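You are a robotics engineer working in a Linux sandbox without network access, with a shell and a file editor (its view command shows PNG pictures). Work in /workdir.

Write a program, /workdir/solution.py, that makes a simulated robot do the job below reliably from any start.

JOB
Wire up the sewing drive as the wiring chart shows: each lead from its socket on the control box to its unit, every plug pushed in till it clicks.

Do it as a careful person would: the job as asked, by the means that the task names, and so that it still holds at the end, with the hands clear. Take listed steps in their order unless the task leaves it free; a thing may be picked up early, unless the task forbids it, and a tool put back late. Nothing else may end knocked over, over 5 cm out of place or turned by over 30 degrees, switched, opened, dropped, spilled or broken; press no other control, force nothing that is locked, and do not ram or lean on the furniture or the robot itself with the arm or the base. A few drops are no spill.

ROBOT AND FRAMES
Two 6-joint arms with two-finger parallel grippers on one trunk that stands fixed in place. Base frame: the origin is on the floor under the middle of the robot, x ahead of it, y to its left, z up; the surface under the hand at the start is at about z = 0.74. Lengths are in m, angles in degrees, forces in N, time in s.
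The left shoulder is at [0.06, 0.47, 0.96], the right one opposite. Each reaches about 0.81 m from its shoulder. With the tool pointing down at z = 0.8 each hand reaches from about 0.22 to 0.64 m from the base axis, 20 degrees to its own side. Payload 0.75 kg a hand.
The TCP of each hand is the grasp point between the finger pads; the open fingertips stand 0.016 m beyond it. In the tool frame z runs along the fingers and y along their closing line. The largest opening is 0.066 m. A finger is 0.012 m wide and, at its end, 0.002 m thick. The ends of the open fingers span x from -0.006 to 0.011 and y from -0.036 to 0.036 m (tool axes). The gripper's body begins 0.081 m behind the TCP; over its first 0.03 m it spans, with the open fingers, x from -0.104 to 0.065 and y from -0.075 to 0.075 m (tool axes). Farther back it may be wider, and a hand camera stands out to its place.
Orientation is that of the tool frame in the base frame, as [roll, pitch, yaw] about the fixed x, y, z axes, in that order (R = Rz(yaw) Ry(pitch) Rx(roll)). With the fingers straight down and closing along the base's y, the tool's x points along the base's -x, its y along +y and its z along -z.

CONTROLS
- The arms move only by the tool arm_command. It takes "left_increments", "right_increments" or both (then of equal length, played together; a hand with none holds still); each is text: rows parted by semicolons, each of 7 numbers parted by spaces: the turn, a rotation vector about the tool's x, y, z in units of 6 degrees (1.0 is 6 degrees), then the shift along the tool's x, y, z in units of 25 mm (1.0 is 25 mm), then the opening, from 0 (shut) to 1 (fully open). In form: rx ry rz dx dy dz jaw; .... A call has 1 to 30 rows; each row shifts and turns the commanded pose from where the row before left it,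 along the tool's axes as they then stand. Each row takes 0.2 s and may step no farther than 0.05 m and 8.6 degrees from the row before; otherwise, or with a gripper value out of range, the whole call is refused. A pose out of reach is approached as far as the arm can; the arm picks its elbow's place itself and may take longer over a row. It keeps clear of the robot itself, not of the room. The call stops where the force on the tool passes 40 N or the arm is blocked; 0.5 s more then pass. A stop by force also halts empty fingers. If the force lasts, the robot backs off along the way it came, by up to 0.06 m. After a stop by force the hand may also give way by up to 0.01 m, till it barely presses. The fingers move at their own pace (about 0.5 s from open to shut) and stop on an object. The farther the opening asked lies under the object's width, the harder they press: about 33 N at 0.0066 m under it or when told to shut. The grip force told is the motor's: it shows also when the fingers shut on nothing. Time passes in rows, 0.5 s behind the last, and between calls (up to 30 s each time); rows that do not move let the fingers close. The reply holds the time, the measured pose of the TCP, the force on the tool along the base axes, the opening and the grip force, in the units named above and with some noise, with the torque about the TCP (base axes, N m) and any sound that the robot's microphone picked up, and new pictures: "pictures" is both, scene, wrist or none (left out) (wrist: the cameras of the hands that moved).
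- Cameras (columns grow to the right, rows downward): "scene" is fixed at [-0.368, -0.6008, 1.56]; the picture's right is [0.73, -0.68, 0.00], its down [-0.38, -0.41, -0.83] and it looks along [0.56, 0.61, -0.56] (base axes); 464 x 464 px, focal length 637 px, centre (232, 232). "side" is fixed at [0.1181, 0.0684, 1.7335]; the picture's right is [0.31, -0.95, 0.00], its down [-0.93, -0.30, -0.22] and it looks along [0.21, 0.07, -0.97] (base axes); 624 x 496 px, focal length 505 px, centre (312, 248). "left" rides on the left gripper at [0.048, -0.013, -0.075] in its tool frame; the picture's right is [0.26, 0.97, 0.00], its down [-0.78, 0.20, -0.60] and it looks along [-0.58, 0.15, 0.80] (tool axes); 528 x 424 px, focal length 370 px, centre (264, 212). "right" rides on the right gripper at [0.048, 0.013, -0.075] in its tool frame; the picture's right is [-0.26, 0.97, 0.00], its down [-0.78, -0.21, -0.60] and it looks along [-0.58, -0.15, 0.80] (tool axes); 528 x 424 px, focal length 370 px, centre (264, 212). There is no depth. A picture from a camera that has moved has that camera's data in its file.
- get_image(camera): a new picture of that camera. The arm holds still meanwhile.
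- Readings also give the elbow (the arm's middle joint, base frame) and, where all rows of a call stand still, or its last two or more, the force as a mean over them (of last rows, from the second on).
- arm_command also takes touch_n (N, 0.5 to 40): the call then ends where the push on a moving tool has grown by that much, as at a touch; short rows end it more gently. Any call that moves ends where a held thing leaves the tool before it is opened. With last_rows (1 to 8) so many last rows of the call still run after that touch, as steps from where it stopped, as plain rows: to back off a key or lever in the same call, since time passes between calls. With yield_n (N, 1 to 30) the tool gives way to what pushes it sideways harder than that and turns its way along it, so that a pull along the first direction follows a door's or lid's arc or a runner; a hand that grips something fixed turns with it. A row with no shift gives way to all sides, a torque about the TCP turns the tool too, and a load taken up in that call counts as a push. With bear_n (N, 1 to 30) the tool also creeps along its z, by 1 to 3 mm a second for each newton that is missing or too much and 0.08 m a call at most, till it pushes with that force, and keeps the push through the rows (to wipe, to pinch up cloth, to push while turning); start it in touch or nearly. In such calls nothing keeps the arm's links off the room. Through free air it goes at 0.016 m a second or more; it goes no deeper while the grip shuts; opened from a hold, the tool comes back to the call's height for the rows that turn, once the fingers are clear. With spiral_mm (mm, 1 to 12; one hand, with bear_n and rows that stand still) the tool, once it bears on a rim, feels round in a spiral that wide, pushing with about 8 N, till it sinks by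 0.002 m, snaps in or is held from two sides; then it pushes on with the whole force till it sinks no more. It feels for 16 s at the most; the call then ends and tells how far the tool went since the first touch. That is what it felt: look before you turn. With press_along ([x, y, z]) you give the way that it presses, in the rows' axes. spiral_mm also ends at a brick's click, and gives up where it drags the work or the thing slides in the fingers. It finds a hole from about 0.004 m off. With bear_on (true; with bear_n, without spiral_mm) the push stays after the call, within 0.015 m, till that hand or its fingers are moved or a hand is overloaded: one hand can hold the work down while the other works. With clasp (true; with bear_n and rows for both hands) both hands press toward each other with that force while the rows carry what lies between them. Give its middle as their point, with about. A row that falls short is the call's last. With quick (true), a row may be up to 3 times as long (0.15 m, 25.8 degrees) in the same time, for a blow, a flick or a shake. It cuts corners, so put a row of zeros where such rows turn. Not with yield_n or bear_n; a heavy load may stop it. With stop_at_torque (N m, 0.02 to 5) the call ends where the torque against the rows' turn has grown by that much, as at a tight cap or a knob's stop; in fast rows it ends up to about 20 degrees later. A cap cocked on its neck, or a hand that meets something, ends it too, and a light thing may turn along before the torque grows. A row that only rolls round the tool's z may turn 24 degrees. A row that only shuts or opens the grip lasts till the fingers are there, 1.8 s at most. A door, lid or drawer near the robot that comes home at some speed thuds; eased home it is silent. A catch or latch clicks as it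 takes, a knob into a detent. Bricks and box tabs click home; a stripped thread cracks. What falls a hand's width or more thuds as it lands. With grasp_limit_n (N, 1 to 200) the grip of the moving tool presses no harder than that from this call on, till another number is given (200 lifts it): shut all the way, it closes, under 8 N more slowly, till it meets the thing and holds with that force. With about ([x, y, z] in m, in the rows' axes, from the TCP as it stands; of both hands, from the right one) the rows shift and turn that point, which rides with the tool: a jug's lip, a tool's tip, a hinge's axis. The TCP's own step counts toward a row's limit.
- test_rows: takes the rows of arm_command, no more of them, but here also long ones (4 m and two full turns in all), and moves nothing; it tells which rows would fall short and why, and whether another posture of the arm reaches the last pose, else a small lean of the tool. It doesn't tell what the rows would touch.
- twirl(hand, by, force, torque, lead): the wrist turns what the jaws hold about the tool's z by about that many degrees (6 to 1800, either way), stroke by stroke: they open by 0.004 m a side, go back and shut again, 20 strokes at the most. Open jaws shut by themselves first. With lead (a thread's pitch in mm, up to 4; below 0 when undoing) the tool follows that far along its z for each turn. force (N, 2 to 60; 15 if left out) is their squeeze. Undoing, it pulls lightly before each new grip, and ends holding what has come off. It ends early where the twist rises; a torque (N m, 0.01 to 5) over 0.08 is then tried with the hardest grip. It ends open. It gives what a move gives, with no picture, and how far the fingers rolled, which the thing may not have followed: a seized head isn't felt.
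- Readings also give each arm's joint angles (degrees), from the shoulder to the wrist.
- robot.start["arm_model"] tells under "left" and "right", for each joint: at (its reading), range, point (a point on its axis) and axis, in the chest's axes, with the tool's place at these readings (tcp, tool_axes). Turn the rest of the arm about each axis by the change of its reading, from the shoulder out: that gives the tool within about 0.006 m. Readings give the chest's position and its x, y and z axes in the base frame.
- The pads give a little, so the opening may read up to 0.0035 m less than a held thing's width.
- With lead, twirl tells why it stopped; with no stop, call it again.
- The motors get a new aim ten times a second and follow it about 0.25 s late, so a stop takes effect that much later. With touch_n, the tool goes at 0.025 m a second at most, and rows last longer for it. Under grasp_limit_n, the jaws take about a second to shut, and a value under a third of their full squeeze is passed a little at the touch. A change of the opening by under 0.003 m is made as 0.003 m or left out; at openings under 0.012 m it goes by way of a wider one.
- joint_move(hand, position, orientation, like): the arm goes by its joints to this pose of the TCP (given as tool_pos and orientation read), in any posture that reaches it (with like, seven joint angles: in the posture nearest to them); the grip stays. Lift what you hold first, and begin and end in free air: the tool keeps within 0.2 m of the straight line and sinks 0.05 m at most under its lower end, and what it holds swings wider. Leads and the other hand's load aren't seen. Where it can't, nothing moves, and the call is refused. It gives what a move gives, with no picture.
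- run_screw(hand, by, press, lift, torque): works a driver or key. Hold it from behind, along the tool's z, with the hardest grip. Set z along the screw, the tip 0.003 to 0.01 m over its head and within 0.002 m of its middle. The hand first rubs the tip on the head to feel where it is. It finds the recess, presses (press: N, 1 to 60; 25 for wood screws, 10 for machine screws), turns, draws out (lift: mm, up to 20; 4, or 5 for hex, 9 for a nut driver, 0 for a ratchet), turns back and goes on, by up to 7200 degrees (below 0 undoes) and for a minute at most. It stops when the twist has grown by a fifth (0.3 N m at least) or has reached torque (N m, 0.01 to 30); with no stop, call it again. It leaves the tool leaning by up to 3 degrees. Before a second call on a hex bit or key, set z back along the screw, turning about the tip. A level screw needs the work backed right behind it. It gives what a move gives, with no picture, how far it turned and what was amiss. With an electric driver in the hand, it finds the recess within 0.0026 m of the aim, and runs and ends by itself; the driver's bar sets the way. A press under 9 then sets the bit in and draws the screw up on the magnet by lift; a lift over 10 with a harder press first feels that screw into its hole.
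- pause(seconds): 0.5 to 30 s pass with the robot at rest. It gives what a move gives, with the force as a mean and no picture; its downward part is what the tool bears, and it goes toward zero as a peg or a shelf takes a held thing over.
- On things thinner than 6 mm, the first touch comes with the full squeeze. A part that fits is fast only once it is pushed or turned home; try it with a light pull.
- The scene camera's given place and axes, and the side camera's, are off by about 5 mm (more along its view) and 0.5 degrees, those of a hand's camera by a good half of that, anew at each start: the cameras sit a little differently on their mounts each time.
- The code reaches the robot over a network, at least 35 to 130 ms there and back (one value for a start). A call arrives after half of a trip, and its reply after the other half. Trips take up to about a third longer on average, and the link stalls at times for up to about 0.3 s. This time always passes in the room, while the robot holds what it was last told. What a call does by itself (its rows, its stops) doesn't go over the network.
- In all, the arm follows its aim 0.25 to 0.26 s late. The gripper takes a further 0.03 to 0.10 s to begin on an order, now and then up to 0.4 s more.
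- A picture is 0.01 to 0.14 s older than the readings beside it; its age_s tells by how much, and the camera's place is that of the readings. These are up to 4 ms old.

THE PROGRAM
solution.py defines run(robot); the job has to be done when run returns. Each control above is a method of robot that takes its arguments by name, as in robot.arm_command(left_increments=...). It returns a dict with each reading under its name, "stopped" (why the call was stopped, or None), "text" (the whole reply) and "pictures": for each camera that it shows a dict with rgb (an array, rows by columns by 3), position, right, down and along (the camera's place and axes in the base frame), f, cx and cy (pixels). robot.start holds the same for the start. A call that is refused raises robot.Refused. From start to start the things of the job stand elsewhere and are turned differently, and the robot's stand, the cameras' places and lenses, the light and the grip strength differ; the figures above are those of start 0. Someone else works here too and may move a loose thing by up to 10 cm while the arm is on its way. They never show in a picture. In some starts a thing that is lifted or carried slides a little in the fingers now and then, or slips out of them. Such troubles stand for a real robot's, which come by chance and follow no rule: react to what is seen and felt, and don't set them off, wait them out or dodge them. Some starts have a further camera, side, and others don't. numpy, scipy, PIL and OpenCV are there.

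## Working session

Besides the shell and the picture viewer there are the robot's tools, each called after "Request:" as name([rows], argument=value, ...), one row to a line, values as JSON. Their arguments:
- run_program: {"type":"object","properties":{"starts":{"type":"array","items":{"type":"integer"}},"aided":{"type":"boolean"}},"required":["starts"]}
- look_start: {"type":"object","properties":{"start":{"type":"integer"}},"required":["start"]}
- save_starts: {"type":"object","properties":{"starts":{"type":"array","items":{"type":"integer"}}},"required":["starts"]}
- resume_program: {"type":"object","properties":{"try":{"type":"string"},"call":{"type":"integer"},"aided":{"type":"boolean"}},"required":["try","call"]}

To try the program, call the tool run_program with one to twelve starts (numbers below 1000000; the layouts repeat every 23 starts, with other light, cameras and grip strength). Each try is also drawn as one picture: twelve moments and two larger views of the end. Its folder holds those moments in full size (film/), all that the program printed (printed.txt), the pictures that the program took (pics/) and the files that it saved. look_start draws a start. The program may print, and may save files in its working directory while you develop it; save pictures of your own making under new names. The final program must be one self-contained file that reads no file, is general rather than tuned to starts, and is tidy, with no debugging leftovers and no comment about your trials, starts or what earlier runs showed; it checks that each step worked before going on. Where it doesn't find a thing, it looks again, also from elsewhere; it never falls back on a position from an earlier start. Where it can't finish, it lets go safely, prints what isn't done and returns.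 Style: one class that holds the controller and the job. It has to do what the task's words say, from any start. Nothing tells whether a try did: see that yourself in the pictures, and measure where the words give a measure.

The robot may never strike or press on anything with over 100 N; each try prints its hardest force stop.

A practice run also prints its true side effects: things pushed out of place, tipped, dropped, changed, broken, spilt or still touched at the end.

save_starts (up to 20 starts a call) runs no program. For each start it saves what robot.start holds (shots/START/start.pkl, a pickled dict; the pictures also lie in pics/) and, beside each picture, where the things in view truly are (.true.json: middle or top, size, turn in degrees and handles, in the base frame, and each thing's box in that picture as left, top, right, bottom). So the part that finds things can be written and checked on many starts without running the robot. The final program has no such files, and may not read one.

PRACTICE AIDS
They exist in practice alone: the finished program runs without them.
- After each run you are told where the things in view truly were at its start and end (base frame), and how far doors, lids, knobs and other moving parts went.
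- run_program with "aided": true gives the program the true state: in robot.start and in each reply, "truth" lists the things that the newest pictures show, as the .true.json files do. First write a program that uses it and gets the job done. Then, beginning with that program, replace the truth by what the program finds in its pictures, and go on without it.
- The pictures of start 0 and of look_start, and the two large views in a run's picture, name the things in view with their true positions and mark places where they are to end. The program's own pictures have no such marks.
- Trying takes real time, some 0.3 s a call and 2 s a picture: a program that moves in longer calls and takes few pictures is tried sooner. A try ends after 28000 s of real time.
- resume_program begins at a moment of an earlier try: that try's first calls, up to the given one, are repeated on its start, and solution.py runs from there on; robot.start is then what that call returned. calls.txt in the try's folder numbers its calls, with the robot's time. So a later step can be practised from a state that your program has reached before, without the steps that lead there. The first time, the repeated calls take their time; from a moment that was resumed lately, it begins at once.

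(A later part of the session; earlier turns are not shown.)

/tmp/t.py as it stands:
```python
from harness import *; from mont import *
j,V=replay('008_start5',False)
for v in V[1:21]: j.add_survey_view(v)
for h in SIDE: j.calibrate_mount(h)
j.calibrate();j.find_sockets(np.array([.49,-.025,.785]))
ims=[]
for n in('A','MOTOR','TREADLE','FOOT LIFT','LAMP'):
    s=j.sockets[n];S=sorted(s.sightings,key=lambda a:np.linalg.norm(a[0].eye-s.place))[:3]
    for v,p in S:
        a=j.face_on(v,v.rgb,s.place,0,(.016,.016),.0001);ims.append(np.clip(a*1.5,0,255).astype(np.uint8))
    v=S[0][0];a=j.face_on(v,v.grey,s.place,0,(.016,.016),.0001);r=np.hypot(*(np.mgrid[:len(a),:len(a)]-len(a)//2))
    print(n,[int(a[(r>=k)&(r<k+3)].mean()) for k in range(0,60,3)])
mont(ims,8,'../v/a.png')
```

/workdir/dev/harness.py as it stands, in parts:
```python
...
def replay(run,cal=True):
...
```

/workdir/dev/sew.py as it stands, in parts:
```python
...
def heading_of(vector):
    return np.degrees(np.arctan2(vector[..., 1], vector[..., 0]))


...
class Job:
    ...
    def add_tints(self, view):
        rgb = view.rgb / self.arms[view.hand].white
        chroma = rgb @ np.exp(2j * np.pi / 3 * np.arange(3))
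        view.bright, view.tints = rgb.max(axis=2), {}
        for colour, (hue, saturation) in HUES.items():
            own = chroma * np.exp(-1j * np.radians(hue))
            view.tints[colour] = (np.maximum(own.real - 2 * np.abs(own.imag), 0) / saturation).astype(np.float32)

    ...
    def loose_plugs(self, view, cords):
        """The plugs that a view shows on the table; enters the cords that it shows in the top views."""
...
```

```bash
cd /workdir; sed -n 760,1041p dev/sew.py
```

```text
        self.plugs = []
        for plug in sorted(sighted, key=lambda plug: -plug.score - plug.match):
            alike = [other for other in self.plugs if other.colour == plug.colour]
            if len(alike) < len(self.open_sockets(plug.colour)) and all(np.linalg.norm(other.centre - plug.centre) > 0.014 for other in alike):
                self.plugs.append(plug)

    def open_sockets(self, colour):
        return [self.sockets[name] for name in WIRING[colour] if not self.sockets[name].wired]

    # ---- Planning ----

    @staticmethod
    def hand_for(socket):
        """The nearer hand, which can push harder."""
        return "left" if socket.place[1] > 0 else "right"

    def insertion_pose(self, hand, held, socket):
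        """The best tool axes for pushing a held plug into a socket, and their cost."""
        roll = np.arange(-36.0, 37.0, 3.0)
        axes = holding(held, self.row[2], roll)
        tcp = self.seated_plug(None, socket).centre - axes @ held.centre
        gap = self.clearance(tcp, axes, gripper_points(RELEASE_WIDTH))
        cost = sum(self.reach_cost(hand, tcp - back * heading_vector(self.row[2]), axes) for back in (0.0, 0.04))
        cost += 0.5 * (roll / 30)**2 + (np.maximum(0.004 - gap, 0) / 0.002)**2
        return axes[cost.argmin()], cost.min()

    def cords_under(self, cords, middle, yaw, ahead, aside):
        """The area (cm^2) of cord within so far ahead of, behind and beside each of these points."""
        along, across = options(np.linspace(-1, 1, 11), np.linspace(-1, 1, 17))[..., None]
        points = (middle[:, None] + along * ahead * heading_vector(yaw)[:, None]
                  + across * np.reshape(aside, (-1, 1, 1)) * heading_vector(yaw + 90)[:, None])
        return sample(cords, map_pixels(points)).mean(axis=1) * 4e4 * ahead * aside

    def best_grasp(self, hand, plug, socket=None):
        """The best way to pick a plug up, to push it into a socket or else just to move it; None if there is none."""
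        if socket:
            leans = (18, 21, 24, 27, 30)
            flip, lean, roll, along, width = options([0], leans, range(-16, 17, 4), np.arange(-6, 6, 2) / 1000, (0.021, 0.028))
            later = [self.insertion_pose(hand, SimpleNamespace(centre=np.array([0.004, 0, 0.011]), axis=attitude(0, angle)[0]), socket)[1]
                     for angle in leans]
            cost = np.interp(lean, leans, np.minimum(later, 99)) + 0.2 * ((lean - 22) / 8)**2 + 0.3 * (along / 0.006)**2
            lean = lean + np.degrees(np.arcsin(plug.axis[2]))
        else:
            flip, lean, roll, along, width = options((0, 180), range(-20, 31, 10), range(-24, 25, 8),
                                                     (-0.019, -0.009, -0.004, 0.001, 0.006, 0.011), (0.021, 0.028))
            cost = flip / 200 + 0.2 * ((lean - 10) / 20)**2 + 0.3 * (along / 0.014)**2 + 0.4 * (along < -0.014)
        yaw = np.full(len(cost), heading_of(plug.axis))
        axes, goal = attitude(yaw + flip, lean, roll), plug.centre + along[:, None] * plug.axis
        # The plug goes as deep between the fingertips as the table lets it.
        pad = np.array([(TIP_FRONT + TIP_REAR) / 2, 0.0, TIP_Z])
        drop = -(axes[:, 2] * [TIP_REAR - pad[0], 0, 0]).sum(axis=1)
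        drop = np.abs(drop) + np.abs(axes[:, 2, 1]) * (width / 2 + TIP_THICK)
        depth = np.minimum((goal[:, 2] - TABLE - 0.0007 - drop) / -axes[:, 2, 2], 0.007)
        point = pad - depth[:, None] * UP
        tcp = goal - turned(axes, point)
        hover = 0.045 * UP - 0.02 * heading_vector(yaw + flip)
        cost += self.reach_cost(hand, tcp, axes) + self.reach_cost(hand, tcp + hover, axes) + 0.15 * (width < 0.025)
        cost += (np.maximum(0.005 - depth, 0) / (0.002 if socket else 0.004))**2 + 0.2 * (roll / 16)**2
        cost[depth < 0.0015] = np.inf
        own = self.cords[plug.colour].copy()
        fill_hull(own, map_pixels(plug_points(plug, ((-0.036, 0.006), (-0.016, 0.01), (0.021, 0.01)))), 0)
        cords = own + sum(cords for colour, cords in self.cords.items() if colour != plug.colour)
        crossing = self.cords_under(cords, goal, yaw, 0.009, width / 2 + 0.004)
        cost += 4 * crossing
        for opening in np.unique(width):
            these = np.flatnonzero((width == opening) & (cost < 20))
            if len(these):
                gap = np.minimum(*(self.clearance(tcp[these] + offset, axes[these], gripper_points(opening)) for offset in (0, hover[these])))
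                cost[these] += (np.maximum(0.007 - gap, 0) / 0.002)**2
        best = cost.argmin()
        if cost[best] > (3.0 if socket else 10.0):
            return None
        return SimpleNamespace(hand=hand, cost=cost[best], axes=axes[best], point=point[best], along=along[best], width=width[best],
                               hover=hover[best], yaw=yaw[best] + flip[best], crossing=crossing[best], lean=lean[best], roll=roll[best])

    def other_end(self, plug):
        """Where the cord leaves the lead's other plug, if that is known."""
        ends = [self.seated_plug(plug.colour, self.sockets[name]) for name in WIRING[plug.colour] if self.sockets[name].wired]
        ends += [other for other in self.plugs if other.colour == plug.colour and other is not plug]
        return ends[0].centre + RELIEF[0][0] * ends[0].axis if ends else None

    def best_spot(self, hand, plug, socket):
        """Where to lay the held plug, clear of the cords, so that the socket's hand can take it well."""
        held = self.arms[hand].held
        x, y, yaw, roll = options(np.arange(0.27, self.row[0] - 0.08, 0.015), self.row[1] + np.arange(-0.25, 0.26, 0.015),
                                  range(-40, 41, 20), (-16, 0, 16))
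        spots, axes = np.c_[x, y, np.full(len(x), PLUG_Z)], holding(held, yaw, roll)
        tcp = spots - axes @ held.centre
        lowest = (tcp[:, None] + finger_corners(RELEASE_WIDTH, 0.0).reshape(-1, 3) @ axes.transpose(0, 2, 1))[..., 2].min(axis=1)
        tcp[:, 2] += np.maximum(TABLE + 0.001 - lowest, 0.0005)
        cost = self.reach_cost(hand, tcp, axes) + self.reach_cost(hand, tcp + 0.05 * UP, axes) + 0.3 * (roll / 16)**2
        cost += 2 * np.minimum(self.reach_cost(self.hand_for(socket), spots + 0.012 * UP, attitude(yaw, 22)), 3)
        cords = sum(cords * (0.4 if colour == plug.colour else 1.0) for colour, cords in self.cords.items())
        cost += 2 * self.cords_under(cords, spots, yaw, 0.016, 0.02) + 0.4 * self.cords_under(cords, spots, yaw, 0.032, 0.032)
        cost += 0.2 * (yaw / 40)**2 + np.linalg.norm(spots - plug.centre, axis=1) + np.linalg.norm(spots - socket.place, axis=1)
        anchor = self.other_end(plug)
        if anchor is not None:
            span = np.linalg.norm(spots + RELIEF[0][0] * heading_vector(yaw) - anchor, axis=1)
            fixed = len(self.open_sockets(plug.colour)) == 1
            cost += (np.maximum(span - CORD_REACH + 0.05, 0) / (0.025 if fixed else 0.06))**2
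        best = cost.argmin()
        return tcp[best], axes[best]

    def next_step(self):
        """The loose plug to take next and its socket: a begun lead first, else the one that is easiest to wire."""
        steps = []
        for colour in WIRING:
            plugs, sockets = [plug for plug in self.plugs if plug.colour == colour], self.open_sockets(colour)
            pairings = []
            for order in permutations(sockets, len(plugs)):
                pairs = []
                for plug, socket in zip(plugs, order):
                    grasp = self.best_grasp(self.hand_for(socket), plug, socket)
                    way = np.linalg.norm(plug.centre - socket.place)
                    pairs.append(((grasp.cost if grasp else 4.0) + 10 * way**2, plug, socket))
                pairings.append(pairs)
            pairs = min(pairings, key=lambda pairs: sum(cost for cost, *_ in pairs))
            steps += [(cost - 5 * (len(sockets) == 1) + 2 * self.setbacks.count(colour), plug, socket) for cost, plug, socket in pairs]
        return min(steps, key=lambda step: step[0])[1:] if steps else None

    # ---- Handling a plug ----

    def inspect(self, hand, plug, yaw):
        """Look at a plug from close above and renew its place and the cords round it; gives the view, or None if it is gone."""
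        joints = self.vantage(hand, plug.centre, 0.21, yaw, -18, 0)
        if joints is None or not self.travel(hand, joints):
            return None
        view = self.look_at_leads(hand)
        for seen in self.loose_plugs(view, self.cords):
            if seen.colour == plug.colour and np.linalg.norm(seen.centre - plug.centre) < 0.025:
                plug.centre, plug.axis = seen.centre, seen.axis
                return view
        return None

    def pick(self, plug, grasp, overview):
        """Take a plug from the table, lift it and see how it lies in the fingers."""
        hand, arm = grasp.hand, self.arms[grasp.hand]
        tcp = plug.centre + grasp.along * plug.axis - grasp.axes @ grasp.point
        self.set_jaw(hand, grasp.width + 0.008)
        if not self.travel(hand, self.inverse(hand, tcp + grasp.hover, grasp.axes)):
            return False
        if not self.fit_plug(plug, [overview, self.look_at_leads(hand)], UP, PLUG_Z, 0.002):
            return False
        goal = plug.centre + grasp.along * plug.axis
        axes = turn(UP * np.radians((heading_of(plug.axis) - grasp.yaw + 90) % 180 - 90)) @ grasp.axes
        arm.jaw = grasp.width / JAW_SPAN
        if not (self.move(hand, goal + 0.026 * UP - axes @ grasp.point, axes)
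                and all(self.steer(hand, grasp.point, goal + height * UP) for height in (0.018, 0.012, 0.005, 0.0))):
            return False
        tcp, axes = self.pose(hand)
        width = self.set_jaw(hand, 0.0)
        if not (0.0115 < width < 0.016 or grasp.along < BODY[0][0] and 0.004 < width < 0.011):
            return False
        arm.held = SimpleNamespace(colour=plug.colour, centre=(plug.centre - tcp) @ axes, axis=plug.axis @ axes)
        return self.shift(hand, 0.014 * UP - 0.012 * plug.axis, 0.05 * UP) and self.see_held(hand) is not None

    def see_held(self, hand):
        """Measure how the held plug lies in the fingers; gives the view, or None if it isn't there."""
        held = self.arms[hand].held
        view = self.look_at_leads(hand)
        for slid in (0.0, -0.006, 0.006):
            plug = SimpleNamespace(colour=held.colour, centre=view.tcp + view.tool @ (held.centre * [1, 0, 1] + slid * held.axis),
                                   axis=view.tool @ held.axis)
            if self.fit_plug(plug, [view], view.tool[:, 1], view.tcp @ view.tool[:, 1], 0.0005):
                held.centre, held.axis, held.match = (plug.centre - view.tcp) @ view.tool, plug.axis @ view.tool, plug.match
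                fill_hull(view.free, self.project(view, plug_points(plug, ((-0.026, 0.008), (0.018, 0.008)))), 0)
                return view
        return None

    def let_go(self, hand):
        """Open the fingers a little, draw them off upwards and open them fully."""
        self.arms[hand].held = None
        self.set_jaw(hand, RELEASE_WIDTH)
        fingers = self.pose(hand)[1][:, 2]
        self.shift(hand, -0.025 * fingers, 0.03 * UP - 0.01 * fingers - [0.02, 0, 0])
        self.set_jaw(hand, JAW_SPAN)

    def lay_down(self, hand, plug, socket):
        tcp, axes = self.best_spot(hand, plug, socket)
        if self.travel(hand, self.inverse(hand, tcp + 0.05 * UP, axes)) and self.move(hand, tcp + 0.012 * UP, axes):
            for height in (0.005, 0.0):
                self.steer(hand, np.zeros(3), tcp + height * UP)
        self.let_go(hand)

    def line_up(self, hand, socket):
        """Bring the held plug square in front of a socket; gives the hole's place as this hand sees it from there."""
        held, inward = self.arms[hand].held, heading_vector(self.row[2])
        for _ in range(3):
            axes, cost = self.insertion_pose(hand, held, socket)
            front = socket.place - 0.026 * inward - axes @ (held.centre + PIN_TIP * held.axis)
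            if cost > 8 or not (self.travel(hand, self.inverse(hand, front - 0.018 * inward + 0.022 * UP, axes))
                                and self.move(hand, front - 0.012 * inward, axes) and self.move(hand, front, axes, 0.006)):
                return None
            view = self.see_held(hand)
            if view is None:
                return None
            if view.tool @ held.axis @ inward > np.cos(np.radians(2.5)):
                break
        pixel = self.sight_socket(view, socket, 0.003)
        if pixel is None:
            return socket.place
        ray = self.rays(view, pixel)
        return view.eye + ray * ((socket.place - view.eye) @ inward) / (ray @ inward)

    def push_home(self, hand, hole):
        """Lead the pin into the hole and push straight, harder and harder, till it clicks."""
        arm, inward = self.arms[hand], heading_vector(self.row[2])
        tip = arm.held.centre + PIN_TIP * arm.held.axis
        for depth in (-0.019, -0.013, -0.008, -0.004, -0.001, 0.0015, 0.0035, 0.0055):
            if not self.steer(hand, tip, hole + depth * inward):
                return False
            if depth > -0.002 and depth - (self.place_of(hand, tip) - hole) @ inward > 0.0012:
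                break
        axes = self.pose(hand)[1]
        # A push that leans a little away from the shoulder spares the soft waist joint.
        outward = unit((hole - arm.shoulder) * [1, 1, 0])
        push = 2.0 * unit(inward + 0.25 * outward)
        clicked = False
        for _ in range(20):
            if "snap" in self.now["text"] or "click" in self.now["text"]:
                clicked = True
                break
            miss = self.place_of(hand, tip) - hole
            aside = miss - (miss @ inward) * inward
            if np.linalg.norm(aside) > 0.005 or np.linalg.norm(self.now[hand + "_contact_force"]) > 36:
                break
            on_line = self.inverse(hand, hole + miss - aside - axes @ tip, axes)
            aim = arm.aim + on_line - self.joints(hand) + push @ self.jacobian(hand, tip) / STIFFNESS
            waist = self.read_joints(hand)[0]
            aim[0] = np.clip(aim[0], waist - WAIST_LAG, waist + WAIST_LAG)
            self.send(hand, [aim])
        arm.sag = SAG.copy()
        self.send(hand, self.joint_path(hand, arm.aim, self.read_joints(hand) - arm.sag, 0.015))
        return clicked

    def insert(self, hand, socket):
        for _ in range(3):
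            hole = self.line_up(hand, socket)
            if hole is None:
                return False
            if self.push_home(hand, hole):
                socket.wired = True
                return True
            self.shift(hand, -0.035 * heading_vector(self.row[2]))
            if self.see_held(hand) is None:
                return False
        return False

    def work_on(self, plug, socket):
        """Push a plug into its socket, or else move it to where that can be done; false on a setback."""
        hand = self.hand_for(socket)
        grasp = self.best_grasp(hand, plug, socket)
        if not grasp:
            grasps = [grasp for mover in SIDE if (grasp := self.best_grasp(mover, plug))]
            if not grasps:
                return False
            grasp = min(grasps, key=lambda grasp: grasp.cost)
        mover = grasp.hand
        overview = self.inspect(mover, plug, grasp.yaw)
        direct = overview and mover == hand and self.best_grasp(hand, plug, socket)
        grasp = direct or overview and self.best_grasp(mover, plug)
        done = False
        if grasp:
            picked = self.pick(plug, grasp, overview)
            done = picked and (not direct or self.insert(hand, socket))
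            if self.arms[mover].held and not socket.wired and self.now[mover + "_width"] > 0.003:
                self.lay_down(mover, plug, socket)
            else:
                self.let_go(mover)
        self.park(mover)
        return done

    def wire_up(self):
        thorough = False
        for _ in range(36):
            if all(socket.wired for socket in self.sockets.values()):
                return
            self.scan_table(thorough)
            step = self.next_step()
            thorough = not step
            if step and not self.work_on(*step):
                self.setbacks.append(step[0].colour)
```

```bash
cd /workdir; cat dev/harness.py dev/show.py dev/crop.py dev/t.py dev/mont.py
```

```text
import pickle,time,numpy as np,sys
from types import SimpleNamespace as NS
import sew
from sew import *
np.set_printoptions(suppress=True,linewidth=200,precision=4)
class Count:
    def __init__(s,r): s.r=r; s.n=0; s.start=r.start; s.Refused=r.Refused
    def __getattr__(s,k):
        f=getattr(s.r,k)
        def g(**a): s.n+=1; return f(**a)
        return g
class Dev(Job):
    def checkpoint(s,name):
        d={k:v for k,v in vars(s).items() if k not in('robot','logf','shots','trace','survey_views','matches','sightings')}
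        pickle.dump((s.start0,d),open(name+'.pkl','wb')); s.log('checkpoint',name,'call',s.robot.n)
    @staticmethod
    def restore(robot,run,name):
        st,d=pickle.load(open(f'/workdir/runs/{run}/{name}.pkl','rb')); s=Dev.__new__(Dev); vars(s).update(d)
        s.robot=Count(robot); s.logf=open('log.txt','w'); s.shots=[]; s.trace=[]; s.survey_views=[]; s.sightings=[1]; return s
    def __init__(s,robot):
        s.live=hasattr(robot,'arm_command'); s.logf=open('log.txt','w') if s.live else sys.stdout; s.shots=[]; s.trace=[]
        s.start0=robot.start; super().__init__(Count(robot) if s.live else robot)
    def log(s,*a): print(f"[{s.now['t']:.0f}]",*a,file=s.logf,flush=True)
    def extra(s): return [l for l in s.now['text'].split('\n') if not l.startswith(('left_','right_','chest','t:','stops so','head pan')) and 'joints allow' not in l]
    def send(s,h,aims):
        ok=super().send(h,aims); k=None
        n=s.now; s.trace.append(NS(h=h,t=n['t'],aim=np.array(aims[-1]),n=len(aims),ok=ok,q=s.read_joints(h),F=np.array(n[h+'_contact_force']),T=np.array(n[h+'_wrist_torque']),k=k))
        if s.extra(): s.log('  !',h,s.extra())
        return ok
    def look(s,h):
        v=super().look(h); v.n=len(s.shots); v.t=s.now['t']; v.truth=s.now.get('truth'); v.error=s.arms[h].error.copy()
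        v.others={k:(s.read_joints(k),s.now[k+'_width']) for k in SIDE}; s.shots.append(v); return v
    def truth(s,col,near):
        T=[t for t in s.now.get('truth') or [] if t['name']==col+' plug']
        T=sorted(T,key=lambda t:np.linalg.norm(t['centre']-near))[:1]
        return [(t['centre'],t['yaw']+90,t['tilt']) for t in T]
    def scan_table(s,th=False):
        s.k=getattr(s,'k',0)+1; s.checkpoint(f's{s.k}')
        super().scan_table(th); s.log('scan',th,'pic',len(s.shots),[(p.colour[0],*(p.centre[:2]*1e3).astype(int).tolist(),int(heading_of(p.axis))) for p in s.plugs])
    def work_on(s,p,k):
        s.log('WORK',p.colour,p.centre.round(3),'->',k.name,k.place.round(3)); r=super().work_on(p,k); s.log('RESULT',r,'wired' if k.wired else 'moved' if r else 'SETBACK'); return r
    def inspect(s,h,p,y):
        r=super().inspect(h,p,y)
        if r is None: s.log(' inspect FAILED pic',len(s.shots)-1)
        return r
    def pick(s,p,g,o):
        s.log(' grasp',g.hand,'cost %.2f lean %.0f roll %.0f along %.0f w %.0f depth %.1f cross %.2f'%(g.cost,g.lean,g.roll,g.along*1e3,g.width*1e3,(TIP_Z-g.point[2])*1e3,g.crossing),'pic',len(s.shots))
        s.cur=g; r=super().pick(p,g,o); s.log(' pick',r,'w',s.now[g.hand+'_width'],'fit',p.centre.round(4),'tilt %.1f match %.2f'%(np.degrees(p.axis[2]),p.match)); return r
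    def see_held(s,h):
        v=super().see_held(h); H=s.arms[h].held
        if v is None: s.log(' held LOST pic',len(s.shots)-1,s.now[h+'_width'])
        else:
            a=v.tool@H.axis; c=v.tcp+v.tool@H.centre
            s.log(' held',(H.centre*1e3).round(1),'lean %.1f yaw %.1f m %.2f'%(np.degrees(np.arcsin(H.axis[2])),np.degrees(H.axis[1]),H.match),'world',c.round(4),'%.1f %.1f'%(heading_of(a),90+np.degrees(a[2])),s.truth(H.colour,c),'pic',v.n)
        return v
    def line_up(s,h,k):
        r=super().line_up(h,k); s.log(' hole',None if r is None else 'UNSEEN' if r is k.place else ((r-k.place)*1e3).round(1),'roll %.0f'%np.degrees(np.arcsin(s.pose(h)[1][2,1]))); return r
    def push_home(s,h,hole):
        n=len(s.trace); r=super().push_home(h,hole); H=s.arms[h].held; tip=H.centre+PIN_TIP*H.axis; R=turn(UP*np.radians(s.row[2])); o=[]
        for t in s.trace[n+2:]:
            p,a=s.forward(h,t.q+s.arms[h].error[:6]); o.append('%.1f,%.1f,%.1f'%tuple((p+a@tip-hole)@R*1e3))
        t=s.trace[-2]; s.log(' push',r,'F',t.F,'waist %.1f'%np.degrees(t.aim-t.q)[0],s.truth(H.colour,hole),'|',' '.join(o)); return r
    def lay_down(s,h,p,k):
        super().lay_down(h,p,k); s.log(' laid near',s.pose(h)[0].round(3))
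    def save(s):
        pickle.dump(s.trace,open('trace.pkl','wb'))
        V=[NS(**{k:x for k,x in vars(v).items() if k not in('grey','free','keys','marks','tints','bright')}) for v in s.shots]
        pickle.dump((s.start0,V,{h:s.arms[h].error for h in SIDE}|dict(row=s.row,white={h:s.arms[h].white for h in SIDE})),open('views.pkl','wb'))
def replay(run,cal=True):
    st,V,err=pickle.load(open(f'/workdir/runs/{run}/views.pkl','rb')); j=Dev(NS(start=st))
    if cal:
        for h in SIDE: j.arms[h].error=err[h]
        if 'row' in err:
            j.place_row(err['row']); j.sightings=[1]
            for h in SIDE: j.arms[h].white=err['white'][h]
    for v in V: j.place_camera(v); v.grey=v.rgb.mean(axis=2,dtype=np.float32); v.free=j.free_pixels(v)
    return j,V
from harness import *; from mont import *
j,V=replay(sys.argv[1]); idx=eval(sys.argv[2]) if len(sys.argv)>2 else range(len(V))
cols=int(sys.argv[3]) if len(sys.argv)>3 else 3
ims=[]
for i in idx:
    im=V[i].rgb.copy(); cv2.putText(im,f'{i} t{V[i].t:.0f}',(5,20),0,.6,(255,255,0),2); ims.append(im)
mont(ims,cols,'/workdir/v/a.png',float(sys.argv[4]) if len(sys.argv)>4 else 1)
from harness import *; from mont import *
j,V=replay(sys.argv[1]); idx=eval(sys.argv[2]) if len(sys.argv)>2 else range(len(V))
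cols=int(sys.argv[3]) if len(sys.argv)>3 else 3
ims=[]
for i in idx:
    im=cv2.resize(V[i].rgb[50:300,180:350],None,fx=2.2,fy=2.2,interpolation=cv2.INTER_CUBIC); im=(255*(im/255)**.7).astype(np.uint8); cv2.putText(im,f'{i} t{V[i].t:.0f}',(5,20),0,.6,(255,255,0),2); ims.append(im)
mont(ims,cols,'/workdir/v/a.png')
from harness import *
j,V=replay('019_start0'); t=time.time()
for v in V[21:25]+V[27:29]:
    j.add_tints(v); j.plugs+=[p for p in j.loose_plugs(v,j.cords) if all(np.linalg.norm(p.centre-o.centre)>.014 for o in j.plugs)]
print(len(j.plugs),time.time()-t); t=time.time()
p,s=j.next_step(); print(p.colour,s.name,time.time()-t)
for p in j.plugs:
    print(p.colour,p.centre,[(s.name,(g:=j.best_grasp(j.hand_for(s),p,s)) and (round(g.cost,2),g.lean.round(),g.roll,g.along,g.width)) for s in j.open_sockets(p.colour)],[(g:=j.best_grasp(h,p)) and round(g.cost,2) for h in SIDE])
p=j.plugs[-1]; j.arms['right'].held=NS(centre=np.array([0.004,0,0.011]),axis=attitude(0,10)[0]); t=time.time(); print(j.best_spot('right',p,j.sockets['A']),time.time()-t)
import pickle,sys,numpy as np,cv2
def load(s): return pickle.load(open(f'/workdir/shots/{s}/start.pkl','rb'))
def mont(ims,cols,path,scale=1):
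    h=max(i.shape[0] for i in ims);w=max(i.shape[1] for i in ims)
    rows=(len(ims)+cols-1)//cols
    M=np.zeros((rows*h,cols*w,3),np.uint8)
    for k,i in enumerate(ims):
        M[k//cols*h:k//cols*h+i.shape[0],k%cols*w:k%cols*w+i.shape[1]]=i
    if scale!=1: M=cv2.resize(M,None,fx=scale,fy=scale,interpolation=cv2.INTER_CUBIC if scale>1 else cv2.INTER_AREA)
    cv2.imwrite(path,M[...,::-1])
```

```bash
cd /workdir/dev; cat > t.py <<'E'
from harness import *
j,V=replay('019_start0'); t=time.time()
for v in V[21:25]+V[27:29]:
    j.add_tints(v)
    print(v.n,[(p.colour[0],*(p.centre[:2]*1e3).astype(int).tolist(),int(heading_of(p.axis)),round(p.score,2),round(p.match,2)) for p in j.loose_plugs(v,j.cords)])
E
python3 t.py
```

```text
21 [('r', 375, 226, 17, np.float32(1.44), np.float64(1.0)), ('r', 405, 130, 16, np.float32(1.37), np.float64(0.98)), ('y', 415, 311, 21, np.float32(1.49), np.float64(0.96)), ('y', 378, 404, 21, np.float32(1.4), np.float64(0.93))]
22 [('r', 374, 226, 17, np.float32(1.46), np.float64(0.95)), ('r', 404, 131, 17, np.float32(1.45), np.float64(0.96)), ('y', 378, 404, 22, np.float32(1.22), np.float64(0.8)), ('p', 404, 66, 37, np.float32(1.47), np.float64(0.89))]
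23 [('r', 404, 131, 17, np.float32(1.48), np.float64(0.97)), ('y', 378, 405, 22, np.float32(1.25), np.float64(0.93)), ('p', 403, 66, 37, np.float32(1.47), np.float64(0.98)), ('p', 465, -12, 36, np.float32(1.47), np.float64(0.97))]
24 [('r', 374, 226, 17, np.float32(1.45), np.float64(0.95)), ('r', 405, 130, 16, np.float32(1.26), np.float64(0.93)), ('y', 415, 311, 22, np.float32(1.49), np.float64(0.96)), ('y', 426, 425, 1, np.float32(0.96), np.float64(0.58)), ('p', 403, 66, 37, np.float32(1.46), np.float64(0.97))]
27 [('g', 348, -92, 34, np.float32(1.45), np.float64(0.73))]
28 [('g', 348, -91, 33, np.float32(1.45), np.float64(0.87)), ('g', 403, -175, 33, np.float32(1.44), np.float64(0.9)), ('r', 406, 131, 17, np.float32(1.41), np.float64(0.89)), ('p', 466, -11, 37, np.float32(1.46), np.float64(0.93))]
```

Request:
run_program(starts=[0], aided=true)

```text
start 0: the program ran to its end; ended at 1239 s after 1023 calls; force stops 1, the hardest at 40 N; side effects: none; picture: runs/020_start0/film.png
truly, at the start (base frame, m): red lead middle [0.286, 0.145, 0.743]; red plug middle [0.375, 0.224, 0.747], turned -73.0 degrees; red plug middle [0.404, 0.128, 0.747], turned -73.0 degrees; yellow lead middle [0.297, 0.316, 0.743]; yellow plug middle [0.38, 0.402, 0.747], turned -69.0 degrees; yellow plug middle [0.416, 0.309, 0.747], turned -69.0 degrees; green lead middle [0.281, -0.197, 0.743]; green plug middle [0.344, -0.095, 0.747], turned -57.0 degrees; green plug middle [0.399, -0.179, 0.747], turned -57.0 degrees; purple lead middle [0.341, -0.034, 0.743]; purple plug middle [0.403, 0.063, 0.747], turned -53.0 degrees; purple plug middle [0.463, -0.016, 0.747], turned -53.0 degrees; wiring chart middle [0.674, 0.103, 0.873], turned -88.0 degrees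; keeper nut middle [0.404, 0.477, 0.749], turned -90.0 degrees; guide roller middle [0.254, 0.487, 0.747], turned -90.0 degrees; keeper plate middle [0.325, 0.513, 0.744], turned -90.0 degrees
truly, at the end (base frame, m): red lead middle [0.389, 0.232, 0.767]; red plug middle [0.482, 0.349, 0.782], turned -87.0 degrees; red plug middle [0.482, 0.122, 0.782], turned -93.0 degrees; yellow lead middle [0.388, 0.193, 0.769]; yellow plug middle [0.481, 0.261, 0.782], turned -91.0 degrees; yellow plug middle [0.483, 0.079, 0.782], turned -91.0 degrees; green lead middle [0.392, 0.039, 0.763]; green plug middle [0.482, 0.162, 0.783], turned -86.0 degrees; green plug middle [0.482, -0.06, 0.781], turned -90.0 degrees; purple lead middle [0.393, -0.028, 0.759]; purple plug middle [0.482, 0.037, 0.781], turned -91.0 degrees; purple plug middle [0.482, -0.149, 0.781], turned -92.0 degrees; guide roller middle [0.254, 0.487, 0.747], turned -90.0 degrees; keeper nut middle [0.404, 0.477, 0.749], turned -90.0 degrees; keeper plate middle [0.325, 0.513, 0.744], turned -90.0 degrees; guide roller middle [0.254, 0.545, 0.747], turned -90.0 degrees
```

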